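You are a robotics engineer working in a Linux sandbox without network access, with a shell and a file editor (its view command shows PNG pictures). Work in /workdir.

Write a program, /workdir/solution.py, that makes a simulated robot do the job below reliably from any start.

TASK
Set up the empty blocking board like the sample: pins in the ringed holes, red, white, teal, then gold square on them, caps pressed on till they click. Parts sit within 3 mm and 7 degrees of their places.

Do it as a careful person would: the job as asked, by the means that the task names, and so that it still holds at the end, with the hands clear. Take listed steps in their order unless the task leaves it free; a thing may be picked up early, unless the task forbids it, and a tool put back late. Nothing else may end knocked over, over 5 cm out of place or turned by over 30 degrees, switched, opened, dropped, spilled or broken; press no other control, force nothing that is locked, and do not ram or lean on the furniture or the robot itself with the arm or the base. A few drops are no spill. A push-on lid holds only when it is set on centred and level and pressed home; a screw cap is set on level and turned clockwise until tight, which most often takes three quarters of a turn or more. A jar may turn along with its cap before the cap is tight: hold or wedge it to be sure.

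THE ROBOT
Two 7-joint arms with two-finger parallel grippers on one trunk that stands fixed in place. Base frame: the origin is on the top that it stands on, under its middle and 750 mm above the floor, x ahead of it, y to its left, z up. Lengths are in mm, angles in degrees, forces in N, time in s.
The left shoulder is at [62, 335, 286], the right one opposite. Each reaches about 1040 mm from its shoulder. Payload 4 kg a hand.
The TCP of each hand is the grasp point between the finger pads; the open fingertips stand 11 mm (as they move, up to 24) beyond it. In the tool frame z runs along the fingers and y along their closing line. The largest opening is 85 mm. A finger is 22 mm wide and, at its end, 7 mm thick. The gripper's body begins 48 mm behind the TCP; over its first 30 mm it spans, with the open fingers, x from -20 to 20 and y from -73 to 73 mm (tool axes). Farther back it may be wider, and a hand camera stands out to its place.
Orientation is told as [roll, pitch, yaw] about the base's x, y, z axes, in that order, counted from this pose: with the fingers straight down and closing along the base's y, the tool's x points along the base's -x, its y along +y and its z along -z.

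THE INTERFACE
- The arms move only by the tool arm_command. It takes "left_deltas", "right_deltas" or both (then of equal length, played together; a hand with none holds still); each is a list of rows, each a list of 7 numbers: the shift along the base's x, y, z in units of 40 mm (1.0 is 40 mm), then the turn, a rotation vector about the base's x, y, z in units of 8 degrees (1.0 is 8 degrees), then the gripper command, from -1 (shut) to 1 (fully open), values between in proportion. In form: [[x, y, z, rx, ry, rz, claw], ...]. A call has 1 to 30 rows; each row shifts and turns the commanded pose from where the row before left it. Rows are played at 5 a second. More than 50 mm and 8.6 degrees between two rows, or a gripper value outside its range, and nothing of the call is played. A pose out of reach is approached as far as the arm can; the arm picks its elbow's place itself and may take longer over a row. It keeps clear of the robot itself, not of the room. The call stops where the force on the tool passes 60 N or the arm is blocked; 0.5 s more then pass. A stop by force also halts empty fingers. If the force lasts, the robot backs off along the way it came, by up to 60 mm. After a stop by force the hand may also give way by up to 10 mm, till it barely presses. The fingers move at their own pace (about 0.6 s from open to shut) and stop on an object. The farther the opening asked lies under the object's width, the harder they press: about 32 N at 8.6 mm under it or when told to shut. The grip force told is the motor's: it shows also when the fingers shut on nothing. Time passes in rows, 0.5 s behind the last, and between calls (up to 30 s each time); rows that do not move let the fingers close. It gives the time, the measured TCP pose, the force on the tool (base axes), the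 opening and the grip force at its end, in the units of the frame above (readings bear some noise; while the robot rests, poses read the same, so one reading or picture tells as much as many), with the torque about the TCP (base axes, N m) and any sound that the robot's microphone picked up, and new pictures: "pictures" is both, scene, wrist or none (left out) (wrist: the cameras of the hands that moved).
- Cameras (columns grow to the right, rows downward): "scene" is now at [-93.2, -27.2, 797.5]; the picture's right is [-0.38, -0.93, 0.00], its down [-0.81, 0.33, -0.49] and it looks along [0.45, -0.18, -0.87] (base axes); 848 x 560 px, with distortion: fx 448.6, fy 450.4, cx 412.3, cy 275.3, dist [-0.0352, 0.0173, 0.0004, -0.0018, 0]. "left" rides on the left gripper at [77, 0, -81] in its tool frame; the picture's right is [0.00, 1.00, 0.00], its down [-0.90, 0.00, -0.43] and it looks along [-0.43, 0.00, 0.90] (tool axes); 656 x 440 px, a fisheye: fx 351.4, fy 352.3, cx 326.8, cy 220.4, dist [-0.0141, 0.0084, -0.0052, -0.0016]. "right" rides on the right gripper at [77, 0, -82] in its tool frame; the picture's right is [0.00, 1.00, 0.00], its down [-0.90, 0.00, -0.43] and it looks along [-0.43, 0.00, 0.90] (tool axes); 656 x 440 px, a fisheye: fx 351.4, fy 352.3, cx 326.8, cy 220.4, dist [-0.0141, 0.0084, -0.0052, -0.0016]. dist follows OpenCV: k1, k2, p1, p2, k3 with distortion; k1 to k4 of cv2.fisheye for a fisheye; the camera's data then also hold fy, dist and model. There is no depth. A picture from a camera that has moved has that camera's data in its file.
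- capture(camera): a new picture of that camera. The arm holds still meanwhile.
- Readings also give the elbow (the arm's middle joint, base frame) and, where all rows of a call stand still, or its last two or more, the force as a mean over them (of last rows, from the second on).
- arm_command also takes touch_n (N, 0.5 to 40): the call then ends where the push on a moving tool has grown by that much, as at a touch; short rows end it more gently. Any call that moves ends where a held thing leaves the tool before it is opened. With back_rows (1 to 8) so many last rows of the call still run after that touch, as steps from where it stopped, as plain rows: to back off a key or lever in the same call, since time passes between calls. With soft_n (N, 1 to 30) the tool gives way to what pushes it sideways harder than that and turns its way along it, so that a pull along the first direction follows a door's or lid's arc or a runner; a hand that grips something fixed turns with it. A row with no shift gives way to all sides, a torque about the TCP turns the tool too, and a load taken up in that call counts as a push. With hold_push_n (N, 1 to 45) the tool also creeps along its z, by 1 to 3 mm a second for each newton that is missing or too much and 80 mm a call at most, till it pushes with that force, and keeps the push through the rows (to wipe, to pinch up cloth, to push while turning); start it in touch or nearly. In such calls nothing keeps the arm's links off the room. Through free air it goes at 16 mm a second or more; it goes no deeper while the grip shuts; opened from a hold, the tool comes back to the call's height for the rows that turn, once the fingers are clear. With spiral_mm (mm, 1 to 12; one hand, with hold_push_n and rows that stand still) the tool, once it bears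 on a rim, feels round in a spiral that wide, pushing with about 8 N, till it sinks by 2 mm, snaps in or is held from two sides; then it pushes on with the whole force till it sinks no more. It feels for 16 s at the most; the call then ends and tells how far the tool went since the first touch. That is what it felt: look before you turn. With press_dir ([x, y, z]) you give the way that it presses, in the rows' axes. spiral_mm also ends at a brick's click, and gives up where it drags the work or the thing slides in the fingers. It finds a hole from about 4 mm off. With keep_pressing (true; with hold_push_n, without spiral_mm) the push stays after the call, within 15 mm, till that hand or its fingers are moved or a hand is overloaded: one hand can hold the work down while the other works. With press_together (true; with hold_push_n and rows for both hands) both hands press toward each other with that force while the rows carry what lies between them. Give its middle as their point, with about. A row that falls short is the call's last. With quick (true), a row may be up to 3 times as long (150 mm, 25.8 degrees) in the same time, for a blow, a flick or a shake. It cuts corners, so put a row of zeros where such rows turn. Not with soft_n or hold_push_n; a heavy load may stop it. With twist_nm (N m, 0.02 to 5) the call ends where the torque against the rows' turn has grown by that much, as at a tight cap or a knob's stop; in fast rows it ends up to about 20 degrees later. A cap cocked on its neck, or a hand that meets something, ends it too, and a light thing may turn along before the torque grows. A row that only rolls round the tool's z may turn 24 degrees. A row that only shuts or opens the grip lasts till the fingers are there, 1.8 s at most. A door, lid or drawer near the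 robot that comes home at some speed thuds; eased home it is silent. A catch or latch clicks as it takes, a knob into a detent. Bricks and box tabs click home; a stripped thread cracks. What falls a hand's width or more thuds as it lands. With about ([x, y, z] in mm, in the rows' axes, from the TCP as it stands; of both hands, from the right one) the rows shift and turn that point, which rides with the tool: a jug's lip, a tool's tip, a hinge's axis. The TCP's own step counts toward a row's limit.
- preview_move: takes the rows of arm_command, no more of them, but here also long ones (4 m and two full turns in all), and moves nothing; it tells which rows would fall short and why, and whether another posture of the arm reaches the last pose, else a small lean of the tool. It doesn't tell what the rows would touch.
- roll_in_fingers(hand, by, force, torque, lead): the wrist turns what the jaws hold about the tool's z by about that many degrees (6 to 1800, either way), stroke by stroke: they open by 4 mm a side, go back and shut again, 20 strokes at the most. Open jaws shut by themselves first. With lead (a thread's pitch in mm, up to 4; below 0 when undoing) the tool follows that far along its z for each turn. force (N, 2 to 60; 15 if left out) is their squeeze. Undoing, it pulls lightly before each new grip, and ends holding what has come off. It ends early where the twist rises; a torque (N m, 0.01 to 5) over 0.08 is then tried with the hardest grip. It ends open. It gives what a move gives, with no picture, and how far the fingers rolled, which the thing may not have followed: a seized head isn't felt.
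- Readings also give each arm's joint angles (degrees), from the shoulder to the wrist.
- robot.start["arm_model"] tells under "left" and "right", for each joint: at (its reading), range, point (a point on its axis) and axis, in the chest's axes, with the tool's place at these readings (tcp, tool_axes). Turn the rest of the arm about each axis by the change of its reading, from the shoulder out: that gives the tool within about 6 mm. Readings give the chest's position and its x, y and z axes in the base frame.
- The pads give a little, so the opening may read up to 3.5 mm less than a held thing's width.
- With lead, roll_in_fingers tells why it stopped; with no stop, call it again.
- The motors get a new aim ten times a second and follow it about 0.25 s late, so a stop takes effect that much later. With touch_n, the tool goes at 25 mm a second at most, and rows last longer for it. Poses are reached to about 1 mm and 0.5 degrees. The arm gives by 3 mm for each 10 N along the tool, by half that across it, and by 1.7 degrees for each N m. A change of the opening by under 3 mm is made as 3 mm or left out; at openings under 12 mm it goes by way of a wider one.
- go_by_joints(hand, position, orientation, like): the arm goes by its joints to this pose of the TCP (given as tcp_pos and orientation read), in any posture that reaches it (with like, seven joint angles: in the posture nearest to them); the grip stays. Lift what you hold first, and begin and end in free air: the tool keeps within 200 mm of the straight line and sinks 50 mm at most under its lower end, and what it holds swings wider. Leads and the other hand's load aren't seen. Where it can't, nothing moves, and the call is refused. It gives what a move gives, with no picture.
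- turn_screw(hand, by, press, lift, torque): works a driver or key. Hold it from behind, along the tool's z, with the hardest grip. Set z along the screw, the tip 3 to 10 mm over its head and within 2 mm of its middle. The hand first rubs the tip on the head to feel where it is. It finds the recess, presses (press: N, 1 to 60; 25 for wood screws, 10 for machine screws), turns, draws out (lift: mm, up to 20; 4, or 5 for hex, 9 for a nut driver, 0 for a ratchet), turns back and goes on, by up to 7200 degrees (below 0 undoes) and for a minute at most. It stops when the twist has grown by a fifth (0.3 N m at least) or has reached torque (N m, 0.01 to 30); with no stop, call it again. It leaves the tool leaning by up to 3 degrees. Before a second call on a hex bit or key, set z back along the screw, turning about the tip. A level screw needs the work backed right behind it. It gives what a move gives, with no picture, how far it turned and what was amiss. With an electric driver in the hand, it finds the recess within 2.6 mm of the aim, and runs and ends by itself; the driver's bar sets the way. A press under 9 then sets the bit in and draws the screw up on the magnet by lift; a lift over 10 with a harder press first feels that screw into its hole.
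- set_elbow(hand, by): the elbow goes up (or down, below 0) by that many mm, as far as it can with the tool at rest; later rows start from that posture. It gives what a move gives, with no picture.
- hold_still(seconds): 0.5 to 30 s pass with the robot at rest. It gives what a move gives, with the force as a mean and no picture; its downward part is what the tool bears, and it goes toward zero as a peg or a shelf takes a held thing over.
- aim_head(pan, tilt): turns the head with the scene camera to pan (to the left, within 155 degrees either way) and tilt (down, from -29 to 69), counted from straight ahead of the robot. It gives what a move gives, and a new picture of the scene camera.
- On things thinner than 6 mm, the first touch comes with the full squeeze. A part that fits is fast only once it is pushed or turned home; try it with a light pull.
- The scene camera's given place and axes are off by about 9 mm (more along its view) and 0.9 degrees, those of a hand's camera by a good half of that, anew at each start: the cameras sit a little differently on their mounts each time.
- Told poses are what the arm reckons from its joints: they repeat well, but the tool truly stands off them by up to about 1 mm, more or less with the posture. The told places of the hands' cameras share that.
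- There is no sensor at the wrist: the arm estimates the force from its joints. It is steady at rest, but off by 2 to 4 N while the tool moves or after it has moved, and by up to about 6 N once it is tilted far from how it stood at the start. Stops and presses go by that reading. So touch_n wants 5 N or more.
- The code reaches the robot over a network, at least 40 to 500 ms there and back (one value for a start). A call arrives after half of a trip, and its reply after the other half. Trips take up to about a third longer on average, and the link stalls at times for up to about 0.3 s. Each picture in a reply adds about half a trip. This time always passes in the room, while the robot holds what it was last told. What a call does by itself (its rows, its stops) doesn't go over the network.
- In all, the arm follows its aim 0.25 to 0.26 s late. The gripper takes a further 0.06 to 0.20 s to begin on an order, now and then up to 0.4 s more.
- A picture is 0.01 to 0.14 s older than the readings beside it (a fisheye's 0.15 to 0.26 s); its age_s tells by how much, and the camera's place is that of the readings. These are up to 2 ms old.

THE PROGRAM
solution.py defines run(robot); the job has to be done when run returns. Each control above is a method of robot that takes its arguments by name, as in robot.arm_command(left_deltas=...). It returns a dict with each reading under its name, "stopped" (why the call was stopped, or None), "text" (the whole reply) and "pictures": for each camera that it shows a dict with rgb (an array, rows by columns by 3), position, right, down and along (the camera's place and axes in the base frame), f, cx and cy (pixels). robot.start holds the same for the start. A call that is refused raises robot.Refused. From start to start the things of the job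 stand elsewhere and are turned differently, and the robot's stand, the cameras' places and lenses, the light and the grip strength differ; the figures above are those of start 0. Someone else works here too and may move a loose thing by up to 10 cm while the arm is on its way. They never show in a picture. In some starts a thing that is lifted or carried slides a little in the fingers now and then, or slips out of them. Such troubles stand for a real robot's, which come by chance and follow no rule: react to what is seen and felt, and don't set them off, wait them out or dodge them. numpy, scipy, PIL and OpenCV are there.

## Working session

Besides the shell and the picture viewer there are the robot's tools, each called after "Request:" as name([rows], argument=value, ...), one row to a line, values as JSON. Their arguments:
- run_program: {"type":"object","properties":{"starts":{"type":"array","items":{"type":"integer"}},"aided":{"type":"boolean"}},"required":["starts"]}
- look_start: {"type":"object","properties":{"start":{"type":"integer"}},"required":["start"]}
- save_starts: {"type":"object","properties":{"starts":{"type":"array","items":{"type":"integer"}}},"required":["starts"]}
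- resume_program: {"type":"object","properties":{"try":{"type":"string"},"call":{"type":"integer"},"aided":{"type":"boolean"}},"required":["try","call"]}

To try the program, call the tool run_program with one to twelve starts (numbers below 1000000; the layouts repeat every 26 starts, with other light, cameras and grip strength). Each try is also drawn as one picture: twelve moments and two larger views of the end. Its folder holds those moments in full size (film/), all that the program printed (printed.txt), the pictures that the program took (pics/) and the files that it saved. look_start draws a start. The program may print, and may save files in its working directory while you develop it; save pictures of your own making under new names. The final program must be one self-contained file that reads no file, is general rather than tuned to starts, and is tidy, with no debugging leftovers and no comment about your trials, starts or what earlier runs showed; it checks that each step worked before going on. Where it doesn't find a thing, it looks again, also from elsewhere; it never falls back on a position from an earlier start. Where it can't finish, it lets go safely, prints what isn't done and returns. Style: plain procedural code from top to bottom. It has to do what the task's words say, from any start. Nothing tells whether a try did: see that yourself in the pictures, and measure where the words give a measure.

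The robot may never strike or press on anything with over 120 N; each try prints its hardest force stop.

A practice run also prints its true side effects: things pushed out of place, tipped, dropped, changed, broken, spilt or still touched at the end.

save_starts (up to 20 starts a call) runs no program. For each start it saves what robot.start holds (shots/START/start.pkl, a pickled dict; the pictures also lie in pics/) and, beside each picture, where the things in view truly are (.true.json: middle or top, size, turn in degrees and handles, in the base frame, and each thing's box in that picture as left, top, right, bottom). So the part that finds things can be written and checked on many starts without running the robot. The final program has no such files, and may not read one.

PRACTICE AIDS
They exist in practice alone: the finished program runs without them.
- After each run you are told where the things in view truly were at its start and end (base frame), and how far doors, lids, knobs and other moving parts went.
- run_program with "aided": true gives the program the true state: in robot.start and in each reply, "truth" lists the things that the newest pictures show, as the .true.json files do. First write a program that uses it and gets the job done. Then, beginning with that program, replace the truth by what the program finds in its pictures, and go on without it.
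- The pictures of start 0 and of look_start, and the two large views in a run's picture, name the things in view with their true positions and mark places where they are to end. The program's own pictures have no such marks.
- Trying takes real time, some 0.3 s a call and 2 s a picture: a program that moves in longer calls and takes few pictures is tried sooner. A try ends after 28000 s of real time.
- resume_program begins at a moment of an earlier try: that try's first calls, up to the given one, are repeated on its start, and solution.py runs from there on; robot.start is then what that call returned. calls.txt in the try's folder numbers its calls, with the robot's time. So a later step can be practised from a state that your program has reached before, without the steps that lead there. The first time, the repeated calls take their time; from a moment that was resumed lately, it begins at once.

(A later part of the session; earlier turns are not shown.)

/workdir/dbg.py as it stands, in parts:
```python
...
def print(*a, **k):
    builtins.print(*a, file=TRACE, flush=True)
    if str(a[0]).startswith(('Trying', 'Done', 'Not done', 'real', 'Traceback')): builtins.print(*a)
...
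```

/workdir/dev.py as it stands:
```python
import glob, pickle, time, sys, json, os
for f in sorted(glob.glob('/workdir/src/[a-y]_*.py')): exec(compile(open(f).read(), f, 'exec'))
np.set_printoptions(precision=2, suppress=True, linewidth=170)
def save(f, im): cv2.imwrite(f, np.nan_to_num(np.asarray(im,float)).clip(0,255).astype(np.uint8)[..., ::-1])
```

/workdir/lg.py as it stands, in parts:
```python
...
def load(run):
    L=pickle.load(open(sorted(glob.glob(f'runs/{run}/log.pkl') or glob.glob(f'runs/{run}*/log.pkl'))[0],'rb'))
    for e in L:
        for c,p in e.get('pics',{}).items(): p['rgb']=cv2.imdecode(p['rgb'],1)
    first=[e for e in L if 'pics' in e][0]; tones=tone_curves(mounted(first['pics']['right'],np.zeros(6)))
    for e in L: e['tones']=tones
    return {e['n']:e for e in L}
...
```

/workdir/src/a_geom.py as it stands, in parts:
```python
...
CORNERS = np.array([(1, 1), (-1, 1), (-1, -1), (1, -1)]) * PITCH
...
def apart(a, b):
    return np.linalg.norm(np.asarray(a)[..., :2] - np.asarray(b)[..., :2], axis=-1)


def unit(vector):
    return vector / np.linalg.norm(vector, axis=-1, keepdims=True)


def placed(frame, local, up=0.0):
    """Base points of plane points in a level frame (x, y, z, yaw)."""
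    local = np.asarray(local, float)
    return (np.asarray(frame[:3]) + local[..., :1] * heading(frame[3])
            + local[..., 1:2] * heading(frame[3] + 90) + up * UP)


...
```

```bash
cd /workdir && cat > t47.py <<'E'
from lg import *
import sys
for d in sys.argv[1:]:
    L=pickle.load(open('runs/'+d+'/log.pkl','rb'))
    last=None
    print(d,len(L))
    for i,e in enumerate(L):
        T=e['reply'].get('truth')
        if not T: continue
        b=[t for t in T if t['name']=='blocking board']
        if not b: continue
        b=b[0]; fr=np.r_[b['centre'],b['yaw']]
        holes=placed(fr,CORNERS)
        out=[]
        for k,h in enumerate(holes):
            s=''
            for t in T:
                if t['name'] in('blocking pin','pin cap') and apart(h,np.array(t['centre'],float))<5:
                    s+=f"{t['name'][-3:]}:{t['tilt']}({t['centre'][0]-h[0]:.1f},{t['centre'][1]-h[1]:.1f},{t['centre'][2]:.0f}) "
            out.append(s)
        out.append(len([t for t in T if t['name']=='granny square' and apart(fr,np.array(t['centre'],float))<8]))
        if out!=last: print(i,out)
        last=out
E
python t47.py 042_start721 036_start1024 | cut -c1-250; cat src/r_caps.py | sed -n 230,300p
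```

```text
042_start721 529
0 ['', '', '', '', 0]
74 ['', '', 'pin:2(2.2,-0.9,118) ', '', 0]
75 ['', '', 'pin:2(1.2,0.1,67) ', '', 0]
76 ['', '', 'pin:2(1.2,0.1,53) ', '', 0]
77 ['', '', 'pin:2(1.2,0.1,46) ', '', 0]
78 ['', '', 'pin:2(1.2,0.1,38) ', '', 0]
80 ['', '', 'pin:0(0.2,0.1,38) ', '', 0]
102 ['', 'pin:1(2.1,-0.2,118) ', 'pin:0(0.2,0.1,38) ', '', 0]
103 ['', 'pin:1(1.1,-0.2,67) ', 'pin:0(0.2,0.1,38) ', '', 0]
104 ['', 'pin:1(0.1,-0.2,46) ', 'pin:0(-0.8,0.1,38) ', '', 0]
105 ['', 'pin:1(0.1,-0.2,38) ', 'pin:0(0.2,0.1,38) ', '', 0]
107 ['', 'pin:0(0.1,-0.2,38) ', 'pin:0(0.2,0.1,38) ', '', 0]
129 ['', 'pin:0(0.1,-0.2,38) ', 'pin:0(0.2,0.1,38) ', 'pin:0(-0.1,-0.8,118) ', 0]
130 ['', 'pin:0(0.1,-0.2,38) ', 'pin:0(0.2,0.1,38) ', 'pin:0(-0.1,-0.8,67) ', 0]
131 ['', 'pin:0(0.1,-0.2,38) ', 'pin:0(0.2,0.1,38) ', 'pin:0(-0.1,0.2,53) ', 0]
132 ['', 'pin:0(0.1,-0.2,38) ', 'pin:0(0.2,0.1,38) ', 'pin:0(-0.1,-0.8,46) ', 0]
133 ['', 'pin:0(0.1,-0.2,38) ', 'pin:0(0.2,0.1,38) ', 'pin:0(-0.1,0.2,38) ', 0]
134 ['', 'pin:0(0.1,-0.2,38) ', 'pin:0(0.2,0.1,38) ', 'pin:0(-0.1,-0.8,38) ', 0]
157 ['pin:1(0.8,-2.1,118) ', 'pin:0(0.1,-0.2,38) ', 'pin:0(0.2,0.1,38) ', 'pin:0(-0.1,-0.8,38) ', 0]
158 ['pin:0(0.8,-1.1,67) ', 'pin:0(0.1,-0.2,38) ', 'pin:0(0.2,0.1,38) ', 'pin:0(-0.1,-0.8,38) ', 0]
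159 ['pin:1(0.8,-0.1,46) ', 'pin:0(0.1,-0.2,38) ', 'pin:0(0.2,0.1,38) ', 'pin:0(-0.1,-0.8,38) ', 0]
160 ['pin:0(0.8,-0.1,38) ', 'pin:0(0.1,-0.2,38) ', 'pin:0(0.2,0.1,38) ', 'pin:0(-0.1,-0.8,38) ', 0]
161 ['pin:1(0.8,-0.1,38) ', 'pin:0(0.1,-0.2,38) ', 'pin:0(0.2,0.1,38) ', 'pin:0(-0.1,-0.8,38) ', 0]
162 ['pin:0(-0.2,-0.1,38) ', 'pin:0(0.1,-0.2,38) ', 'pin:0(0.2,0.1,38) ', 'pin:0(-0.1,-0.8,38) ', 0]
181 ['pin:0(-0.2,-0.1,38) ', 'pin:0(0.1,-0.2,38) ', 'pin:0(0.2,0.1,38) ', 'pin:0(-0.1,-0.8,38) ', 1]
204 ['pin:0(-0.2,-0.1,38) ', 'pin:0(0.1,-0.2,38) ', 'pin:0(0.2,0.1,38) ', 'pin:0(-0.1,-0.8,38) ', 2]
228 ['pin:0(-0.2,-0.1,38) ', 'pin:0(0.1,-0.2,38) ', 'pin:0(0.2,0.1,38) ', 'pin:0(-0.1,-0.8,38) ', 3]
251 ['pin:0(-0.2,-0.1,38) ', 'pin:0(0.1,-0.2,38) ', 'pin:0(0.2,0.1,38) ', 'pin:0(-0.1,-0.8,38) ', 4]
345 ['pin:0(-0.2,-0.1,38) ', 'pin:0(0.1,-0.2,38) cap:1(0.1,-0.2,102) ', 'pin:0(0.2,0.1,38) ', 'pin:0(-0.1,-0.8,38) ', 4]
346 ['pin:0(-0.2,-0.1,38) ', 'pin:0(0.1,-0.2,38) cap:1(0.1,-0.2,92) ', 'pin:0(0.2,0.1,38) ', 'pin:0(-0.1,-0.8,38) ', 4]
347 ['pin:0(-0.2,-0.1,38) ', 'pin:0(0.1,-0.2,38) cap:1(1.1,-0.2,74) ', 'pin:0(0.2,0.1,38) ', 'pin:0(-0.1,-0.8,38) ', 4]
348 ['pin:0(-0.2,-0.1,38) ', 'pin:1(0.1,-0.2,38) cap:1(1.1,-0.2,70) ', 'pin:0(0.2,0.1,38) ', 'pin:0(-0.1,-0.8,38) ', 4]
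349 ['pin:0(-0.2,-0.1,38) ', 'pin:1(0.1,-0.2,38) cap:1(1.1,-0.2,69) ', 'pin:0(0.2,0.1,38) ', 'pin:0(-0.1,-0.8,38) ', 4]
350 ['pin:0(-0.2,-0.1,38) ', 'pin:0(0.1,-0.2,38) cap:0(0.1,-0.2,70) ', 'pin:0(0.2,0.1,38) ', 'pin:0(-0.1,-0.8,38) ', 4]
395 ['pin:0(-0.2,-0.1,38) ', 'pin:0(0.1,-0.2,38) cap:0(0.1,-0.2,70) ', 'pin:0(0.2,0.1,38) cap:1(1.2,-0.9,101) ', 'pin:0(-0.1,-0.8,38) ', 4]
396 ['pin:0(-0.2,-0.1,38) ', 'pin:0(0.1,-0.2,38) cap:0(0.1,-0.2,70) ', 'pin:0(0.2,0.1,38) cap:1(0.2,0.1,92) ', 'pin:0(-0.1,-0.8,38) ', 4]
397 ['pin:0(-0.2,-0.1,38) ', 'pin:0(0.1,-0.2,38) cap:0(0.1,-0.2,70) ', 'pin:0(0.2,0.1,38) cap:1(0.2,0.1,74) ', 'pin:0(-0.1,-0.8,38) ', 4]
398 ['pin:0(-0.2,-0.1,38) ', 'pin:0(0.1,-0.2,38) cap:0(0.1,-0.2,70) ', 'pin:1(0.2,0.1,38) cap:1(1.2,0.1,70) ', 'pin:0(-0.1,-0.8,38) ', 4]
400 ['pin:0(-0.2,-0.1,38) ', 'pin:0(0.1,-0.2,38) cap:0(0.1,-0.2,70) ', 'pin:0(0.2,0.1,38) cap:0(0.2,0.1,70) ', 'pin:0(-0.1,-0.8,38) ', 4]
405 ['pin:0(-0.2,-0.1,38) ', 'pin:0(0.1,-0.2,38) cap:0(0.1,-0.2,70) ', 'pin:3(1.2,0.1,38) cap:2(2.2,0.1,68) ', 'pin:0(-0.1,-0.8,38) ', 4]
406 ['pin:0(-0.2,-0.1,38) ', 'pin:0(0.1,-0.2,38) cap:0(0.1,-0.2,70) ', 'pin:0(0.2,-0.9,38) cap:0(0.2,-0.9,69) ', 'pin:0(-0.1,-0.8,38) ', 4]
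445 ['pin:0(-0.2,-0.1,38) cap:1(-0.2,-0.1,101) ', 'pin:0(0.1,-0.2,38) cap:0(0.1,-0.2,70) ', 'pin:0(0.2,-0.9,38) cap:0(0.2,-0.9,69) ', 'pin:0(-0.1,-0.8,38) ', 4]
446 ['pin:0(-0.2,-0.1,38) cap:1(-0.2,-0.1,92) ', 'pin:0(0.1,-0.2,38) cap:0(0.1,-0.2,70) ', 'pin:0(0.2,-0.9,38) cap:0(0.2,-0.9,69) ', 'pin:0(-0.1,-0.8,38) ', 4]
447 ['pin:0(-0.2,-0.1,38) cap:1(-0.2,-0.1,74) ', 'pin:0(0.1,-0.2,38) cap:0(0.1,-0.2,70) ', 'pin:0(0.2,-0.9,38) cap:0(0.2,-0.9,69) ', 'pin:0(-0.1,-0.8,38) ', 4]
448 ['pin:0(-0.2,-0.1,38) cap:0(0.8,-0.1,70) ', 'pin:0(0.1,-0.2,38) cap:0(0.1,-0.2,70) ', 'pin:0(0.2,-0.9,38) cap:0(0.2,-0.9,69) ', 'pin:0(-0.1,-0.8,38) ', 4]
449 ['pin:1(0.8,-0.1,38) cap:0(0.8,-0.1,69) ', 'pin:0(0.1,-0.2,38) cap:0(0.1,-0.2,70) ', 'pin:0(0.2,-0.9,38) cap:0(0.2,-0.9,69) ', 'pin:0(-0.1,-0.8,38) ', 4]
450 ['pin:0(-0.2,-0.1,38) cap:0(-0.2,-0.1,70) ', 'pin:0(0.1,-0.2,38) cap:0(0.1,-0.2,70) ', 'pin:0(0.2,-0.9,38) cap:0(0.2,-0.9,69) ', 'pin:0(-0.1,-0.8,38) ', 4]
455 ['pin:0(-0.2,-0.1,38) cap:0(0.8,-0.1,70) ', 'pin:0(0.1,-0.2,38) cap:0(0.1,-0.2,70) ', 'pin:0(0.2,-0.9,38) cap:0(0.2,-0.9,69) ', 'pin:0(-0.1,-0.8,38) ', 4]
456 ['pin:1(0.8,-0.1,38) cap:1(0.8,-0.1,68) ', 'pin:0(0.1,-0.2,38) cap:0(0.1,-0.2,70) ', 'pin:0(0.2,-0.9,38) cap:0(0.2,-0.9,69) ', 'pin:0(-0.1,-0.8,38) ', 4]
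457 ['pin:0(-0.2,-0.1,38) cap:0(-0.2,-0.1,69) ', 'pin:0(0.1,-0.2,38) cap:0(0.1,-0.2,70) ', 'pin:0(0.2,-0.9,38) cap:0(0.2,-0.9,69) ', 'pin:0(-0.1,-0.8,38) ', 4]
483 ['pin:0(-0.2,-0.1,38) cap:0(-0.2,-0.1,69) ', 'pin:0(0.1,-0.2,38) cap:0(0.1,-0.2,70) ', 'pin:0(0.2,-0.9,38) cap:0(0.2,-0.9,69) ', 'pin:0(-0.1,-0.8,38) cap:179(-0.1,-0.8,103) ', 4]
484 ['pin:0(-0.2,-0.1,38) cap:0(-0.2,-0.1,69) ', 'pin:0(0.1,-0.2,38) cap:0(0.1,-0.2,70) ', 'pin:0(0.2,-0.9,38) cap:0(0.2,-0.9,69) ', 'pin:0(-0.1,-0.8,38) cap:180(-0.1,0.2,95) ', 4]
485 ['pin:0(-0.2,-0.1,38) cap:0(-0.2,-0.1,69) ', 'pin:0(0.1,-0.2,38) cap:0(0.1,-0.2,70) ', 'pin:0(0.2,-0.9,38) cap:0(0.2,-0.9,69) ', 'pin:1(0.9,0.2,38) cap:180(0.9,0.2,78) ', 4]
486 ['pin:0(-0.2,-0.1,38) cap:0(-0.2,-0.1,69) ', 'pin:0(0.1,-0.2,38) cap:0(0.1,-0.2,70) ', 'pin:0(0.2,-0.9,38) cap:0(0.2,-0.9,69) ', 'pin:1(0.9,-0.8,38) cap:180(0.9,-0.8,78) ', 4]
487 ['pin:0(-0.2,-0.1,38) cap:0(-0.2,-0.1,69) ', 'pin:0(0.1,-0.2,38) cap:0(0.1,-0.2,70) ', 'pin:0(0.2,-0.9,38) cap:0(0.2,-0.9,69) ', 'pin:0(0.9,0.2,38) cap:180(0.9,0.2,78) ', 4]
488 ['pin:0(-0.2,-0.1,38) cap:0(-0.2,-0.1,69) ', 'pin:0(0.1,-0.2,38) cap:0(0.1,-0.2,70) ', 'pin:0(0.2,-0.9,38) cap:0(0.2,-0.9,69) ', 'pin:0(-0.1,-0.8,38) cap:180(-0.1,0.2,100) ', 4]
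490 ['pin:0(-0.2,-0.1,38) cap:0(-0.2,-0.1,69) ', 'pin:0(0.1,-0.2,38) cap:0(0.1,-0.2,70) ', 'pin:0(0.2,-0.9,38) cap:0(0.2,-0.9,69) ', 'pin:0(-0.1,-0.8,38) ', 4]
513 ['pin:0(-0.2,-0.1,38) cap:0(-0.2,-0.1,69) ', 'pin:0(0.1,-0.2,38) cap:0(0.1,-0.2,70) ', 'pin:0(0.2,-0.9,38) cap:0(0.2,-0.9,69) ', 'pin:0(-0.1,-0.8,38) cap:1(-0.1,0.2,100) ', 4]
514 ['pin:0(-0.2,-0.1,38) cap:0(-0.2,-0.1,69) ', 'pin:0(0.1,-0.2,38) cap:0(0.1,-0.2,70) ', 'pin:0(0.2,-0.9,38) cap:0(0.2,-0.9,69) ', 'pin:0(-0.1,-0.8,38) cap:1(-0.1,0.2,91) ', 4]
515 ['pin:0(-0.2,-0.1,38) cap:0(-0.2,-0.1,69) ', 'pin:0(0.1,-0.2,38) cap:0(0.1,-0.2,70) ', 'pin:0(0.2,-0.9,38) cap:0(0.2,-0.9,69) ', 'pin:0(-0.1,-0.8,38) cap:1(0.9,-0.8,73) ', 4]
516 ['pin:0(-0.2,-0.1,38) cap:0(-0.2,-0.1,69) ', 'pin:0(0.1,-0.2,38) cap:0(0.1,-0.2,70) ', 'pin:0(0.2,-0.9,38) cap:0(0.2,-0.9,69) ', 'pin:0(0.9,-0.8,38) cap:1(0.9,0.2,70) ', 4]
518 ['pin:0(-0.2,-0.1,38) cap:0(-0.2,-0.1,69) ', 'pin:0(0.1,-0.2,38) cap:0(0.1,-0.2,70) ', 'pin:0(0.2,-0.9,38) cap:0(0.2,-0.9,69) ', 'pin:0(-0.1,-0.8,38) cap:0(0.9,-0.8,70) ', 4]
522 ['pin:0(-0.2,-0.1,38) cap:0(-0.2,-0.1,69) ', 'pin:0(0.1,-0.2,38) cap:0(0.1,-0.2,70) ', 'pin:0(0.2,-0.9,38) cap:0(0.2,-0.9,69) ', 'pin:0(-0.1,0.2,38) cap:0(0.9,0.2,70) ', 4]
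523 ['pin:0(-0.2,-0.1,38) cap:0(-0.2,-0.1,69) ', 'pin:0(0.1,-0.2,38) cap:0(0.1,-0.2,70) ', 'pin:0(0.2,-0.9,38) cap:0(0.2,-0.9,69) ', 'pin:3(1.9,0.2,38) cap:3(2.9,0.2,68) ', 4]
524 ['pin:0(-0.2,-0.1,38) cap:0(-0.2,-0.1,69) ', 'pin:0(0.1,-0.2,38) cap:0(0.1,-0.2,70) ', 'pin:0(0.2,-0.9,38) cap:0(0.2,-0.9,69) ', 'pin:2(0.9,0.2,38) cap:2(2.9,0.2,69) ', 4]
036_start1024 489
0 ['', '', '', '', 0]
73 ['', '', 'pin:0(1.1,-0.5,119) ', '', 0]
74 ['', '', 'pin:0(0.1,-0.5,67) ', '', 0]
75 ['', '', 'pin:0(0.1,-0.5,46) ', '', 0]
76 ['', '', 'pin:0(0.1,-0.5,38) ', '', 0]
100 ['', 'pin:0(0.5,-0.1,118) ', 'pin:0(0.1,-0.5,38) ', '', 0]
101 ['', 'pin:0(0.5,-0.1,67) ', 'pin:0(0.1,-0.5,38) ', '', 0]
102 ['', 'pin:0(0.5,-0.1,46) ', 'pin:0(0.1,-0.5,38) ', '', 0]
103 ['', 'pin:0(0.5,-0.1,38) ', 'pin:0(0.1,-0.5,38) ', '', 0]
105 ['', 'pin:0(-0.5,-0.1,38) ', 'pin:0(0.1,-0.5,38) ', '', 0]
127 ['', 'pin:0(-0.5,-0.1,38) ', 'pin:0(0.1,-0.5,38) ', 'pin:0(0.5,0.1,118) ', 0]
128 ['', 'pin:0(-0.5,-0.1,38) ', 'pin:0(0.1,-0.5,38) ', 'pin:0(0.5,-0.9,67) ', 0]
129 ['', 'pin:0(-0.5,-0.1,38) ', 'pin:0(0.1,-0.5,38) ', 'pin:0(0.5,0.1,46) ', 0]
130 ['', 'pin:0(0.5,-0.1,38) ', 'pin:0(0.1,-0.5,38) ', 'pin:0(0.5,0.1,38) ', 0]
154 ['pin:0(-0.1,-0.5,118) ', 'pin:0(0.5,-0.1,38) ', 'pin:0(0.1,-0.5,38) ', 'pin:0(0.5,0.1,38) ', 0]
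155 ['pin:0(0.9,-0.5,67) ', 'pin:0(0.5,-0.1,38) ', 'pin:0(0.1,-0.5,38) ', 'pin:0(0.5,0.1,38) ', 0]
156 ['pin:0(0.9,0.5,45) ', 'pin:0(0.5,-0.1,38) ', 'pin:0(0.1,-0.5,38) ', 'pin:0(0.5,0.1,38) ', 0]
157 ['pin:0(-0.1,0.5,38) ', 'pin:0(0.5,-0.1,38) ', 'pin:0(0.1,-0.5,38) ', 'pin:0(0.5,0.1,38) ', 0]
177 ['pin:0(-0.1,0.5,38) ', 'pin:0(0.5,-0.1,38) ', 'pin:0(0.1,-0.5,38) ', 'pin:0(0.5,0.1,38) ', 1]
201 ['pin:0(-0.1,0.5,38) ', 'pin:0(0.5,-0.1,38) ', 'pin:0(0.1,-0.5,38) ', 'pin:0(0.5,0.1,38) ', 2]
224 ['pin:0(-0.1,0.5,38) ', 'pin:0(0.5,-0.1,38) ', 'pin:0(0.1,-0.5,38) ', 'pin:0(0.5,0.1,38) ', 3]
226 ['pin:1(0.9,-0.5,38) ', 'pin:1(0.5,-0.1,38) ', 'pin:1(0.1,-0.5,38) ', 'pin:1(0.5,0.1,38) ', 3]
227 ['pin:2(0.9,-0.5,38) ', 'pin:2(0.5,-0.1,38) ', 'pin:1(0.1,-0.5,38) ', 'pin:1(0.5,0.1,38) ', 3]
228 ['pin:0(-0.1,0.5,38) ', 'pin:0(-0.5,-0.1,38) ', 'pin:0(0.1,0.5,38) ', 'pin:0(0.5,0.1,38) ', 3]
247 ['pin:0(-0.1,0.5,38) ', 'pin:0(-0.5,-0.1,38) ', 'pin:0(0.1,0.5,38) ', 'pin:0(0.5,0.1,38) ', 4]
295 ['pin:0(-0.1,0.5,38) ', 'pin:0(-0.5,-0.1,38) cap:0(-0.5,-0.1,102) ', 'pin:0(0.1,0.5,38) ', 'pin:0(0.5,0.1,38) ', 4]
296 ['pin:0(-0.1,0.5,38) ', 'pin:0(-0.5,-0.1,38) cap:0(-0.5,0.9,93) ', 'pin:0(0.1,0.5,38) ', 'pin:0(0.5,0.1,38) ', 4]
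297 ['pin:0(-0.1,0.5,38) ', 'pin:0(-0.5,-0.1,38) cap:0(-0.5,-0.1,75) ', 'pin:0(0.1,0.5,38) ', 'pin:0(0.5,0.1,38) ', 4]
298 ['pin:0(-0.1,0.5,38) ', 'pin:0(-0.5,-0.1,38) cap:0(0.5,-0.1,70) ', 'pin:0(0.1,0.5,38) ', 'pin:0(0.5,0.1,38) ', 4]
300 ['pin:0(-0.1,0.5,38) ', 'pin:0(-0.5,-0.1,38) cap:0(-0.5,-0.1,70) ', 'pin:0(0.1,0.5,38) ', 'pin:0(0.5,0.1,38) ', 4]
304 ['pin:0(-0.1,0.5,38) ', 'pin:1(0.5,0.9,38) cap:1(0.5,0.9,70) ', 'pin:0(0.1,0.5,38) ', 'pin:0(0.5,0.1,38) ', 4]
305 ['pin:0(-0.1,0.5,38) ', 'pin:0(-0.5,-0.1,38) cap:0(-0.5,-0.1,70) ', 'pin:0(0.1,0.5,38) ', 'pin:0(0.5,0.1,38) ', 4]
345 ['pin:0(-0.1,0.5,38) ', 'pin:0(-0.5,-0.1,38) cap:0(-0.5,-0.1,70) ', 'pin:0(0.1,0.5,38) cap:1(0.1,-0.5,101) ', 'pin:0(0.5,0.1,38) ', 4]
346 ['pin:0(-0.1,0.5,38) ', 'pin:0(-0.5,-0.1,38) cap:0(-0.5,-0.1,70) ', 'pin:0(0.1,0.5,38) cap:1(0.1,-0.5,92) ', 'pin:0(0.5,0.1,38) ', 4]
347 ['pin:0(-0.1,0.5,38) ', 'pin:0(-0.5,-0.1,38) cap:0(-0.5,-0.1,70) ', 'pin:0(0.1,0.5,38) cap:1(0.1,-0.5,75) ', 'pin:0(0.5,0.1,38) ', 4]
348 ['pin:0(-0.1,0.5,38) ', 'pin:0(-0.5,-0.1,38) cap:0(-0.5,-0.1,70) ', 'pin:1(0.1,-0.5,38) cap:1(1.1,-0.5,70) ', 'pin:0(0.5,0.1,38) ', 4]
349 ['pin:0(-0.1,0.5,38) ', 'pin:0(-0.5,-0.1,38) cap:0(-0.5,-0.1,70) ', 'pin:0(0.1,-0.5,38) cap:1(1.1,-0.5,69) ', 'pin:0(0.5,0.1,38) ', 4]
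350 ['pin:0(-0.1,0.5,38) ', 'pin:0(-0.5,-0.1,38) cap:0(-0.5,-0.1,70) ', 'pin:0(0.1,0.5,38) cap:0(0.1,0.5,70) ', 'pin:0(0.5,0.1,38) ', 4]
354 ['pin:0(-0.1,0.5,38) ', 'pin:0(-0.5,-0.1,38) cap:0(-0.5,-0.1,70) ', 'pin:0(0.1,-0.5,38) cap:0(1.1,-0.5,70) ', 'pin:0(0.5,0.1,38) ', 4]
355 ['pin:0(-0.1,0.5,38) ', 'pin:0(-0.5,-0.1,38) cap:0(-0.5,-0.1,70) ', 'pin:3(2.1,0.5,38) cap:3(3.1,0.5,68) ', 'pin:0(0.5,0.1,38) ', 4]
356 ['pin:0(-0.1,0.5,38) ', 'pin:0(-0.5,-0.1,38) cap:0(-0.5,-0.1,70) ', 'pin:0(0.1,-0.5,38) cap:0(0.1,-0.5,69) ', 'pin:0(0.5,0.1,38) ', 4]
423 ['pin:0(-0.1,0.5,38) cap:1(-1.1,-0.5,102) ', 'pin:0(-0.5,-0.1,38) cap:0(-0.5,-0.1,70) ', 'pin:0(0.1,-0.5,38) cap:0(0.1,-0.5,69) ', 'pin:0(0.5,0.1,38) ', 4]
424 ['pin:0(-0.1,0.5,38) cap:1(-0.1,0.5,93) ', 'pin:0(-0.5,-0.1,38) cap:0(-0.5,-0.1,70) ', 'pin:0(0.1,-0.5,38) cap:0(0.1,-0.5,69) ', 'pin:0(0.5,0.1,38) ', 4]
425 ['pin:0(-0.1,0.5,38) cap:1(-0.1,0.5,75) ', 'pin:0(-0.5,-0.1,38) cap:0(-0.5,-0.1,70) ', 'pin:0(0.1,-0.5,38) cap:0(0.1,-0.5,69) ', 'pin:0(0.5,0.1,38) ', 4]
426 ['pin:0(-0.1,0.5,38) cap:1(-0.1,0.5,70) ', 'pin:0(-0.5,-0.1,38) cap:0(-0.5,-0.1,70) ', 'pin:0(0.1,-0.5,38) cap:0(0.1,-0.5,69) ', 'pin:0(0.5,0.1,38) ', 4]
427 ['pin:0(-0.1,0.5,38) cap:0(-0.1,0.5,70) ', 'pin:0(-0.5,-0.1,38) cap:0(-0.5,-0.1,70) ', 'pin:0(0.1,-0.5,38) cap:0(0.1,-0.5,69) ', 'pin:0(0.5,0.1,38) ', 4]
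474 ['pin:0(-0.1,0.5,38) cap:0(-0.1,0.5,70) ', 'pin:0(-0.5,-0.1,38) cap:0(-0.5,-0.1,70) ', 'pin:0(0.1,-0.5,38) cap:0(0.1,-0.5,69) ', 'pin:0(0.5,0.1,38) cap:1(0.5,0.1,101) ', 4]
475 ['pin:0(-0.1,0.5,38) cap:0(-0.1,0.5,70) ', 'pin:0(-0.5,-0.1,38) cap:0(-0.5,-0.1,70) ', 'pin:0(0.1,-0.5,38) cap:0(0.1,-0.5,69) ', 'pin:0(0.5,0.1,38) cap:1(0.5,0.1,93) ', 4]
476 ['pin:0(-0.1,0.5,38) cap:0(-0.1,0.5,70) ', 'pin:0(-0.5,-0.1,38) cap:0(-0.5,-0.1,70) ', 'pin:0(0.1,-0.5,38) cap:0(0.1,-0.5,69) ', 'pin:0(0.5,0.1,38) cap:1(0.5,0.1,74) ', 4]
477 ['pin:0(-0.1,0.5,38) cap:0(-0.1,0.5,70) ', 'pin:0(-0.5,-0.1,38) cap:0(-0.5,-0.1,70) ', 'pin:0(0.1,-0.5,38) cap:0(0.1,-0.5,69) ', 'pin:1(0.5,0.1,38) cap:1(1.5,0.1,69) ', 4]
478 ['pin:0(-0.1,0.5,38) cap:0(-0.1,0.5,70) ', 'pin:0(-0.5,-0.1,38) cap:0(-0.5,-0.1,70) ', 'pin:0(0.1,-0.5,38) cap:0(0.1,-0.5,69) ', 'pin:0(0.5,0.1,38) cap:0(0.5,0.1,70) ', 4]
482 ['pin:0(-0.1,0.5,38) cap:0(-0.1,0.5,70) ', 'pin:0(-0.5,-0.1,38) cap:0(-0.5,-0.1,70) ', 'pin:0(0.1,-0.5,38) cap:0(0.1,-0.5,69) ', 'pin:1(0.5,0.1,38) cap:1(0.5,1.1,70) ', 4]
483 ['pin:0(-0.1,0.5,38) cap:0(-0.1,0.5,70) ', 'pin:0(-0.5,-0.1,38) cap:0(-0.5,-0.1,70) ', 'pin:0(0.1,-0.5,38) cap:0(0.1,-0.5,69) ', 'pin:3(1.5,0.1,38) cap:3(2.5,1.1,68) ', 4]
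484 ['pin:0(-0.1,0.5,38) cap:0(-0.1,0.5,70) ', 'pin:0(-0.5,-0.1,38) cap:0(-0.5,-0.1,70) ', 'pin:0(0.1,-0.5,38) cap:0(0.1,-0.5,69) ', 'pin:2(1.5,0.1,38) cap:2(2.5,1.1,69) ', 4]
    release(CAP_OPEN)
    S['bare'].remove(corner)
    if 'snap' not in S['sounds']:
        S['to press'].append(corner)
    rise()


def press_cap(corner):
    """Press a cap with the shut fingertips until it clicks."""
    set_opening(0)
    top = np.r_[pin_tops()[corner][:2], CAP_SEATED + CAP_HALF + tip_reach(0)]
    travel(top + 10 * UP, stance(slant_attitude()[2]), rest=1)
    S['sounds'] = ''
    for force in (10, 20, 32):
        push(top - (4 + 0.4 * force) * UP, force, 1.2)
        print('press', force, S['at'][2] - top[2], S['sounds'])
        if 'snap' in S['sounds']:
            S['to press'].remove(corner)
            rise()
            return
        if S['at'][2] < top[2] - 6:
            S['to press'].remove(corner)
            S['bare'].append(corner)
            raise Missed('the cap is no longer on its pin')
    raise Missed('the cap did not click')


def cap_pin():
    if not S['to press']:
        mount_cap()
    for corner in list(S['to press']):
        press_cap(corner)
```

```bash
cd /workdir && cat > t48.py <<'E'
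from lg import *
import sys
d=sys.argv[1]
L=pickle.load(open('runs/'+d+'/log.pkl','rb'))
for i in range(int(sys.argv[2]),int(sys.argv[3])):
    e=L[i]; r=e['reply']
    a={k:v for k,v in e.items() if k!='reply'}
    kw=a.get('kw') or a.get('args') or a
    s={k:(np.round(np.sum(np.array(v)[:,:3],0)*40,2).tolist(),len(v)) if k.endswith('deltas') else v for k,v in kw.items()}
    h='right' if 'right_deltas' in kw else 'left'
    print(i,s,r.get(h+'_tcp_pos'),r.get(h+'_orientation'),r.get(h+'_force'),r.get('stopped'),r.get('sound') or r.get('sounds'))
E
python t48.py 042_start721 519 529 | cut -c1-330; python t48.py 042_start721 402 408 | cut -c1-330;  python t48.py 042_start721 453 459 | cut -c1-330; grep -n "^def push" -A32 src/*.py | cut -d- -f3- ; grep -n "^def feel" -A22 src/*.py | cut -d- -f3-;  grep -n "^def rise" -A12 src/*.py | cut -d- -f3-
```

```text
519 {'n': 520, 'name': 'arm_command', 'who': ['cap_pin', 'mount_cap', 'rise'], 'fix': array([ 3.  , -0.65, -7.01,  0.22, -0.32,  0.28]), 'at': array([ 433.8, -206.3,   79.7]), 'axes': array([[ 0.27, -0.92,  0.27],
       [-0.65, -0.38, -0.66],
       [ 0.71, -0.  , -0.7 ]]), 'state': {'held': None, 'board': array([ 442.83, -250.35,   22.25,  -41.12]), 'rack': array([546.61, -53.23,  20.  ,  81.51]), 'sample': array([ 140.27, -177.02,   69.5 ]), 'aim': (array([ 433.45, -206.2 ,   79.8 ]), array([  0.  ,  45.16, 112.53])), 'point': array([ 6.57, -0.33, 20.18])}} [419.5,
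520 {'n': 521, 'name': 'preview_move', 'who': ['press_cap', 'travel', 'rehearse'], 'fix': array([ 3.  , -0.65, -7.01,  0.22, -0.32,  0.28]), 'at': array([ 433.3, -206.2,  114.8]), 'axes': array([[ 0.27, -0.92,  0.27],
       [-0.65, -0.38, -0.65],
       [ 0.71, -0.  , -0.7 ]]), 'state': {'held': None, 'board': array([ 442.83, -250.35,   22.25,  -41.12]), 'rack': array([546.61, -53.23,  20.  ,  81.51]), 'sample': array([ 140.27, -177.02,   69.5 ]), 'aim': (array([ 433.45, -206.2 ,  115.  ]), array([  0.  ,  45.16, 112.53])), 'point': array([ 6.57, -0.33, 20.18])}} None No
521 {'n': 522, 'name': 'arm_command', 'who': ['cap_pin', 'press_cap', 'travel'], 'fix': array([ 3.  , -0.65, -7.01,  0.22, -0.32,  0.28]), 'at': array([ 433.3, -206.2,  114.8]), 'axes': array([[ 0.27, -0.92,  0.27],
       [-0.65, -0.38, -0.65],
       [ 0.71, -0.  , -0.7 ]]), 'state': {'held': None, 'board': array([ 442.83, -250.35,   22.25,  -41.12]), 'rack': array([546.61, -53.23,  20.  ,  81.51]), 'sample': array([ 140.27, -177.02,   69.5 ]), 'aim': (array([ 433.45, -206.2 ,  115.  ]), array([  0.  ,  45.16, 112.53])), 'point': array([ 6.57, -0.33, 20.18])}} [419.3,
522 {'n': 523, 'name': 'arm_command', 'who': ['cap_pin', 'press_cap', 'push'], 'fix': array([ 3.  , -0.65, -7.01,  0.22, -0.32,  0.28]), 'at': array([ 441.3, -224.5,  111.6]), 'axes': array([[ 0.38, -0.92,  0.  ],
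       [-0.92, -0.38,  0.  ],
       [ 0.  , -0.01, -1.  ]]), 'state': {'held': None, 'board': array([ 442.83, -250.35,   22.25,  -41.12]), 'rack': array([546.61, -53.23,  20.  ,  81.51]), 'sample': array([ 140.27, -177.02,   69.5 ]), 'aim': (array([ 441.01, -223.54,   94.22]), array([  0.  ,   0.  , 112.53])), 'point': array([ 6.57, -0.33, 20.18])}} [419.2,
523 {'n': 524, 'name': 'arm_command', 'who': ['cap_pin', 'press_cap', 'push'], 'fix': array([ 3.  , -0.65, -7.01,  0.22, -0.32,  0.28]), 'at': array([ 441.7, -223.5,  102. ]), 'axes': array([[ 0.38, -0.92,  0.  ],
       [-0.92, -0.38,  0.  ],
       [ 0.  , -0.  , -1.  ]]), 'state': {'held': None, 'board': array([ 442.83, -250.35,   22.25,  -41.12]), 'rack': array([546.61, -53.23,  20.  ,  81.51]), 'sample': array([ 140.27, -177.02,   69.5 ]), 'aim': (array([ 441.01, -223.54,   90.22]), array([  0.  ,   0.  , 112.53])), 'point': array([ 6.57, -0.33, 20.18])}} [419.2,
524 {'n': 525, 'name': 'arm_command', 'who': ['cap_pin', 'press_cap', 'rise'], 'fix': array([ 3.  , -0.65, -7.01,  0.22, -0.32,  0.28]), 'at': array([ 445.2, -222.7,  100.7]), 'axes': array([[ 0.38, -0.92,  0.02],
       [-0.92, -0.38,  0.  ],
       [ 0.  , -0.02, -1.  ]]), 'state': {'held': None, 'board': array([ 442.83, -250.35,   22.25,  -41.12]), 'rack': array([546.61, -53.23,  20.  ,  81.51]), 'sample': array([ 140.27, -177.02,   69.5 ]), 'aim': (array([ 441.01, -223.54,  100.7 ]), array([  0.  ,   0.  , 112.53])), 'point': array([ 6.57, -0.33, 20.18])}} [419.2,
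525 {'n': 526, 'name': 'preview_move', 'who': ['easy_view', 'best_plan', 'rehearse'], 'fix': array([ 3.  , -0.65, -7.01,  0.22, -0.32,  0.28]), 'at': array([ 443.7, -223.2,  113.6]), 'axes': array([[ 0.38, -0.92,  0.02],
       [-0.92, -0.38,  0.  ],
       [ 0.  , -0.02, -1.  ]]), 'state': {'held': None, 'board': array([ 442.83, -250.35,   22.25,  -41.12]), 'rack': array([546.61, -53.23,  20.  ,  81.51]), 'sample': array([ 140.27, -177.02,   69.5 ]), 'aim': (array([ 441.01, -223.54,  115.  ]), array([  0.  ,   0.  , 112.53])), 'point': array([ 6.57, -0.33, 20.18])}} None No
526 {'n': 527, 'name': 'preview_move', 'who': ['view_board', 'travel', 'rehearse'], 'fix': array([ 3.  , -0.65, -7.01,  0.22, -0.32,  0.28]), 'at': array([ 443.7, -223.2,  113.6]), 'axes': array([[ 0.38, -0.92,  0.02],
       [-0.92, -0.38,  0.  ],
       [ 0.  , -0.02, -1.  ]]), 'state': {'held': None, 'board': array([ 442.83, -250.35,   22.25,  -41.12]), 'rack': array([546.61, -53.23,  20.  ,  81.51]), 'sample': array([ 140.27, -177.02,   69.5 ]), 'aim': (array([ 441.01, -223.54,  115.  ]), array([  0.  ,   0.  , 112.53])), 'point': array([ 6.57, -0.33, 20.18])}} None No
527 {'n': 528, 'name': 'arm_command', 'who': ['overlook_board', 'view_board', 'travel'], 'fix': array([ 3.  , -0.65, -7.01,  0.22, -0.32,  0.28]), 'at': array([ 443.7, -223.2,  113.6]), 'axes': array([[ 0.38, -0.92,  0.02],
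       [-0.92, -0.38,  0.  ],
       [ 0.  , -0.02, -1.  ]]), 'state': {'held': None, 'board': array([ 442.83, -250.35,   22.25,  -41.12]), 'rack': array([546.61, -53.23,  20.  ,  81.51]), 'sample': array([ 140.27, -177.02,   69.5 ]), 'aim': (array([ 441.01, -223.54,  115.  ]), array([  0.  ,   0.  , 112.53])), 'point': array([ 6.57, -0.33, 20.18])}} [419.2,
528 {'n': 529, 'name': 'capture', 'who': ['overlook_board', 'view_board', 'look'], 'fix': array([ 3.  , -0.65, -7.01,  0.22, -0.32,  0.28]), 'at': array([ 440. , -233.5,  149.1]), 'axes': array([[ 0.36, -0.92,  0.13],
       [-0.88, -0.39, -0.28],
       [ 0.31, -0.01, -0.95]]), 'state': {'held': None, 'board': array([ 442.83, -250.35,   22.25,  -41.12]), 'rack': array([546.61, -53.23,  20.  ,  81.51]), 'sample': array([ 140.27, -177.02,   69.5 ]), 'aim': (array([ 437.67, -233.9 ,  149.64]), array([ -0.32,  18.  , 112.52])), 'point': array([ 6.57, -0.33, 20.18])}, 'pics':
402 {'n': 403, 'name': 'preview_move', 'who': ['press_cap', 'travel', 'rehearse'], 'fix': array([ 3.  , -0.65, -7.01,  0.22, -0.32,  0.28]), 'at': array([ 462.3, -230.8,  114.8]), 'axes': array([[ 0.28, -0.92,  0.27],
       [-0.65, -0.39, -0.65],
       [ 0.71,  0.  , -0.71]]), 'state': {'held': None, 'board': array([ 443.12, -250.27,   22.47,  -41.1 ]), 'rack': array([546.61, -53.23,  20.  ,  81.51]), 'sample': array([ 140.27, -177.02,   69.5 ]), 'aim': (array([ 462.34, -231.37,  115.  ]), array([ -0.04,  45.08, 112.61])), 'point': array([ 6.89, -0.46, 19.53])}} None No
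403 {'n': 404, 'name': 'arm_command', 'who': ['cap_pin', 'press_cap', 'travel'], 'fix': array([ 3.  , -0.65, -7.01,  0.22, -0.32,  0.28]), 'at': array([ 462.3, -230.8,  114.8]), 'axes': array([[ 0.28, -0.92,  0.27],
       [-0.65, -0.39, -0.65],
       [ 0.71,  0.  , -0.71]]), 'state': {'held': None, 'board': array([ 443.12, -250.27,   22.47,  -41.1 ]), 'rack': array([546.61, -53.23,  20.  ,  81.51]), 'sample': array([ 140.27, -177.02,   69.5 ]), 'aim': (array([ 462.34, -231.37,  115.  ]), array([ -0.04,  45.08, 112.61])), 'point': array([ 6.89, -0.46, 19.53])}} [419.5,
404 {'n': 405, 'name': 'arm_command', 'who': ['cap_pin', 'press_cap', 'push'], 'fix': array([ 3.  , -0.65, -7.01,  0.22, -0.32,  0.28]), 'at': array([ 470.2, -248.2,  111.7]), 'axes': array([[ 0.38, -0.93, -0.  ],
       [-0.93, -0.38,  0.  ],
       [-0.  ,  0.  , -1.  ]]), 'state': {'held': None, 'board': array([ 443.12, -250.27,   22.47,  -41.1 ]), 'rack': array([546.61, -53.23,  20.  ,  81.51]), 'sample': array([ 140.27, -177.02,   69.5 ]), 'aim': (array([ 469.92, -248.45,   94.22]), array([  0.  ,   0.  , 112.53])), 'point': array([ 6.89, -0.46, 19.53])}} [419.5,
405 {'n': 406, 'name': 'arm_command', 'who': ['cap_pin', 'press_cap', 'push'], 'fix': array([ 3.  , -0.65, -7.01,  0.22, -0.32,  0.28]), 'at': array([ 470.4, -247.6,  101.9]), 'axes': array([[ 0.38, -0.93, -0.  ],
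       [-0.93, -0.38,  0.  ],
       [-0.  ,  0.  , -1.  ]]), 'state': {'held': None, 'board': array([ 443.12, -250.27,   22.47,  -41.1 ]), 'rack': array([546.61, -53.23,  20.  ,  81.51]), 'sample': array([ 140.27, -177.02,   69.5 ]), 'aim': (array([ 469.92, -248.45,   90.22]), array([  0.  ,   0.  , 112.53])), 'point': array([ 6.89, -0.46, 19.53])}} [419.4,
406 {'n': 407, 'name': 'arm_command', 'who': ['cap_pin', 'press_cap', 'rise'], 'fix': array([ 3.  , -0.65, -7.01,  0.22, -0.32,  0.28]), 'at': array([ 473. , -247.4,   99.8]), 'axes': array([[ 0.38, -0.93,  0.01],
       [-0.93, -0.38,  0.  ],
       [ 0.  , -0.01, -1.  ]]), 'state': {'held': None, 'board': array([ 443.12, -250.27,   22.47,  -41.1 ]), 'rack': array([546.61, -53.23,  20.  ,  81.51]), 'sample': array([ 140.27, -177.02,   69.5 ]), 'aim': (array([ 469.92, -248.45,   90.22]), array([  0.  ,   0.  , 112.53])), 'point': array([ 6.89, -0.46, 19.53])}} [419.5,
407 {'n': 408, 'name': 'preview_move', 'who': ['easy_view', 'best_plan', 'rehearse'], 'fix': array([ 3.  , -0.65, -7.01,  0.22, -0.32,  0.28]), 'at': array([ 470. , -248.4,  114.3]), 'axes': array([[ 0.38, -0.93, -0.  ],
       [-0.93, -0.38,  0.  ],
       [-0.  ,  0.  , -1.  ]]), 'state': {'held': None, 'board': array([ 443.12, -250.27,   22.47,  -41.1 ]), 'rack': array([546.61, -53.23,  20.  ,  81.51]), 'sample': array([ 140.27, -177.02,   69.5 ]), 'aim': (array([ 469.92, -248.45,  115.  ]), array([  0.  ,   0.  , 112.53])), 'point': array([ 6.89, -0.46, 19.53])}} None No
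453 {'n': 454, 'name': 'go_by_joints', 'who': ['press_cap', 'travel', 'swing'], 'fix': array([ 3.  , -0.65, -7.01,  0.22, -0.32,  0.28]), 'at': array([ 408.5, -234.9,  170. ]), 'axes': array([[ 0.27, -0.93,  0.27],
       [-0.66, -0.38, -0.65],
       [ 0.7 ,  0.  , -0.71]]), 'state': {'held': None, 'board': array([ 442.97, -250.21,   22.39,  -41.15]), 'rack': array([546.61, -53.23,  20.  ,  81.51]), 'sample': array([ 140.27, -177.02,   69.5 ]), 'aim': (array([ 408.85, -235.26,  170.  ]), array([  0.  ,  44.96, 112.44])), 'point': array([ 5.61, -0.33, 20.24])}} [419.5,
454 {'n': 455, 'name': 'arm_command', 'who': ['cap_pin', 'press_cap', 'travel'], 'fix': array([ 3.  , -0.65, -7.01,  0.22, -0.32,  0.28]), 'at': array([ 416. , -251.8,  170.6]), 'axes': array([[ 0.39, -0.92,  0.  ],
       [-0.92, -0.39,  0.  ],
       [ 0.  ,  0.  , -1.  ]]), 'state': {'held': None, 'board': array([ 442.97, -250.21,   22.39,  -41.15]), 'rack': array([546.61, -53.23,  20.  ,  81.51]), 'sample': array([ 140.27, -177.02,   69.5 ]), 'aim': (array([ 416. , -251.8,  170.6]), array([  0. ,   0. , 112.7])), 'point': array([ 5.61, -0.33, 20.24])}} [419.5, 334.6
455 {'n': 456, 'name': 'arm_command', 'who': ['cap_pin', 'press_cap', 'push'], 'fix': array([ 3.  , -0.65, -7.01,  0.22, -0.32,  0.28]), 'at': array([ 416.3, -252.9,  111.2]), 'axes': array([[ 0.38, -0.93, -0.  ],
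       [-0.93, -0.38,  0.  ],
       [-0.  ,  0.  , -1.  ]]), 'state': {'held': None, 'board': array([ 442.97, -250.21,   22.39,  -41.15]), 'rack': array([546.61, -53.23,  20.  ,  81.51]), 'sample': array([ 140.27, -177.02,   69.5 ]), 'aim': (array([ 416.16, -252.02,   94.22]), array([  0.  ,   0.  , 112.55])), 'point': array([ 5.61, -0.33, 20.24])}} [419.5,
456 {'n': 457, 'name': 'arm_command', 'who': ['cap_pin', 'press_cap', 'push'], 'fix': array([ 3.  , -0.65, -7.01,  0.22, -0.32,  0.28]), 'at': array([ 417.1, -252.2,  101.9]), 'axes': array([[ 0.38, -0.93,  0.  ],
       [-0.93, -0.38,  0.  ],
       [ 0.  , -0.01, -1.  ]]), 'state': {'held': None, 'board': array([ 442.97, -250.21,   22.39,  -41.15]), 'rack': array([546.61, -53.23,  20.  ,  81.51]), 'sample': array([ 140.27, -177.02,   69.5 ]), 'aim': (array([ 416.16, -252.02,   90.22]), array([  0.  ,   0.  , 112.55])), 'point': array([ 5.61, -0.33, 20.24])}} [419.5,
457 {'n': 458, 'name': 'arm_command', 'who': ['cap_pin', 'press_cap', 'rise'], 'fix': array([ 3.  , -0.65, -7.01,  0.22, -0.32,  0.28]), 'at': array([ 419.5, -251.4,  100.7]), 'axes': array([[ 0.38, -0.93,  0.01],
       [-0.93, -0.38,  0.  ],
       [ 0.  , -0.01, -1.  ]]), 'state': {'held': None, 'board': array([ 442.97, -250.21,   22.39,  -41.15]), 'rack': array([546.61, -53.23,  20.  ,  81.51]), 'sample': array([ 140.27, -177.02,   69.5 ]), 'aim': (array([ 416.16, -252.02,  100.7 ]), array([  0.  ,   0.  , 112.55])), 'point': array([ 5.61, -0.33, 20.24])}} [419.5,
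458 {'n': 459, 'name': 'preview_move', 'who': ['easy_view', 'best_plan', 'rehearse'], 'fix': array([ 3.  , -0.65, -7.01,  0.22, -0.32,  0.28]), 'at': array([ 418.8, -251.8,  114.1]), 'axes': array([[ 0.38, -0.93,  0.01],
       [-0.93, -0.38,  0.  ],
       [ 0.  , -0.01, -1.  ]]), 'state': {'held': None, 'board': array([ 442.97, -250.21,   22.39,  -41.15]), 'rack': array([546.61, -53.23,  20.  ,  81.51]), 'sample': array([ 140.27, -177.02,   69.5 ]), 'aim': (array([ 416.16, -252.02,  115.  ]), array([  0.  ,   0.  , 112.55])), 'point': array([ 5.61, -0.33, 20.24])}} None No
src/m_motion.py:159:def push(place, force, pace):
    """Go straight toward a place; True if the push on the tool grew by that force on the way."""
    start, attitude = S['aim']
    end = S['aim'] = (np.array(place, float), attitude)
    stopped = play(rows_through([(start, attitude), end], pace, 8.2), touch_n=force)
    if stopped and 'as much as was asked' in stopped:
        way = unit(end[0] - start)
        S['aim'] = (start + way * ((S['at'] - start) @ way), attitude)
    return stopped is not None


def feel(place, force, pace):
    """Go straight toward a place; True if the tool met something. The force reading wavers, so a touch has to repeat."""
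    stop = None
    for _ in range(5):
        if not push(place, force, pace):
            return False
        if stop is not None and np.linalg.norm(S['at'] - stop) < 1.5:
            break
        stop = S['at']
    return True


def thread(mouth, attitude, sink, step=0.0):
    """Lower the held thing until its point is sink mm into a mouth; False if it doesn't go in.

    With a step, it is lifted after a miss and tried that far beside."""
    offsets = [np.zeros(2)] + ([*step * circle(6), *2 * step * circle(12)] if step else [])
    stops = []
    for _ in range(len(offsets)):
        offset = offsets.pop(0)
        place, _ = holding_at(mouth + np.r_[offset, 0], attitude, S['point'])
        move(place + 13 * UP, attitude, pace=20, rest=3)
src/m_motion.py:170:def feel(place, force, pace):
    """Go straight toward a place; True if the tool met something. The force reading wavers, so a touch has to repeat."""
    stop = None
    for _ in range(5):
        if not push(place, force, pace):
            return False
        if stop is not None and np.linalg.norm(S['at'] - stop) < 1.5:
            break
        stop = S['at']
    return True


def thread(mouth, attitude, sink, step=0.0):
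    """Lower the held thing until its point is sink mm into a mouth; False if it doesn't go in.

    With a step, it is lifted after a miss and tried that far beside."""
    offsets = [np.zeros(2)] + ([*step * circle(6), *2 * step * circle(12)] if step else [])
    stops = []
    for _ in range(len(offsets)):
        offset = offsets.pop(0)
        place, _ = holding_at(mouth + np.r_[offset, 0], attitude, S['point'])
        move(place + 13 * UP, attitude, pace=20, rest=3)
        S['sounds'] = ''
src/m_motion.py:209:def rise(more=0.0):
    place = S['aim'][0]
    if place[2] < clear_height() + more - 1:
        move([place[0], place[1], clear_height() + more], pace=20)


def route(start, end):
    """Poses that lead up, across and down to a pose, as low as the arm's reach allows."""
    for extra in (0, 40, 80, 140, 0):
        a, b = [(np.r_[place[:2], max(place[2], clear_height() + extra)], attitude) for place, attitude in (start, end)]
        if all(within_reach(a[0] + t * (b[0] - a[0]), a[1] + t * (b[1] - a[1])) for t in np.linspace(0, 1, 15)):
            break
    return [a, b, end]
```

```bash
cd /workdir && cat runs/036_start*/printed.txt runs/04[0-2]_start*/printed.txt | grep -E "^press" | awk '{print $2, ($4=="" ? "-" : "snap")}' | sort | uniq -c; cat runs/036_start*/printed.txt runs/04[0-2]_start*/printed.txt | grep -E "^left" | grep -c snap; grep -nE "^(PIN|HOLE|CAP|BOARD|SHOULDER)[A-Z_, ]* *=" src/*.py | cut -d: -f3- ; grep -n "def azimuth" -A5 src/*.py | cut -d- -f3-
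cat > t49.py <<'E'
from lg import *
rows=[]
for d in sorted(glob.glob('runs/04[0-2]_start*'))+sorted(glob.glob('runs/036_start*')):
    L=pickle.load(open(d+'/log.pkl','rb'))
    for i,e in enumerate(L):
        if e['who'][-2:]==['press_cap','rise']:
            j=i-1
            while L[j-1]['who'][-1]=='push': j-=1
            a=L[j]['at']; n=i-j
            h='right' if np.linalg.norm(np.array(L[i-1]['reply']['right_tcp_pos'])-e['at'])<30 else 'left'
            sh=np.array([62,335 if h=='left' else -335])
            u=unit(a[:2]-sh); v=np.array([-u[1],u[0]])
            aim=e['state']['aim'][0]
            f=lambda p:[(p-aim)[:2]@u,(p-aim)[:2]@v]
            rows.append([n,h=='left',np.linalg.norm(a[:2]-sh),*f(a),*f(L[j+1]['at']),*f(e['at']),*f(L[i+1]['at'])])
R=np.array(rows,float)
np.set_printoptions(precision=1,suppress=True,linewidth=200)
for n in (1,2,3):
  for h in (0,1):
    m=(R[:,0]==n)&(R[:,1]==h)
    if m.any(): print(n,h,m.sum(),R[m,2:].mean(0),R[m,2:].std(0))
m=R[:,0]==2
print(np.polyfit(R[m,2],R[m,7],1)*[100,1], R[m,7].min(),R[m,7].max())
E
python t49.py
```

```text
0
BOARD_TOP, BOARD_HALF, PITCH, HOLE_R = 22.0, 55.0, 19.0, 3.2
PIN_R, PIN_LENGTH, PIN_IN_RACK, PIN_FOOT = 3.0, 64.0, 4.0, 6.0
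PIN_TOP = PIN_FOOT + PIN_LENGTH
CAP_R, CAP_HALF, CAP_SEATED = 7.0, 8.5, 69.5
CAP_RIMS = ((-8.5, 7.0), (5.0, 7.0), (8.5, 4.5))    # (place along the axis, radius), open end first
CAP_STEP, CAP_PATCH = 0.25, 60    # mm a point, and points from the middle to the edge, of a patch round a cap
SHOULDER = np.array([62.0, -335.0, 286.0])
PIN_OPEN, PIN_HANG = 21.0, 66.0    # the opening round a lying pin; how far the foot of an upright one lies under the TCP
BOARD_EDGES = np.array([(along * 55, aside * 28.5)[::way] for along in (-1, 1) for aside in (-1, 1) for way in (-1, 1)])
CAP_GRIP, CAP_OPEN = 10.0, 23.0
src/m_motion.py:34:def azimuth(place):
    return bearing(place[:2] - SHOULDER[:2])


def within_reach(place, attitude):
    wrist = place - WRIST * tool_axes(attitude)[:, 2]
1 0 16 [363.7   0.1   0.    0.9   0.    0.9   0.   -0.2   0.1] [25.7  0.3  0.3  0.3  0.5  0.3  0.5  0.4  0.4]
2 0 71 [377.    0.1  -0.    0.8   0.1   3.5   0.    1.7   0.1] [24.9  0.4  0.4  0.4  0.5  0.7  0.4  1.8  0.4]
[0.2 2.8] 1.1074102974758206 4.615490097472021
```

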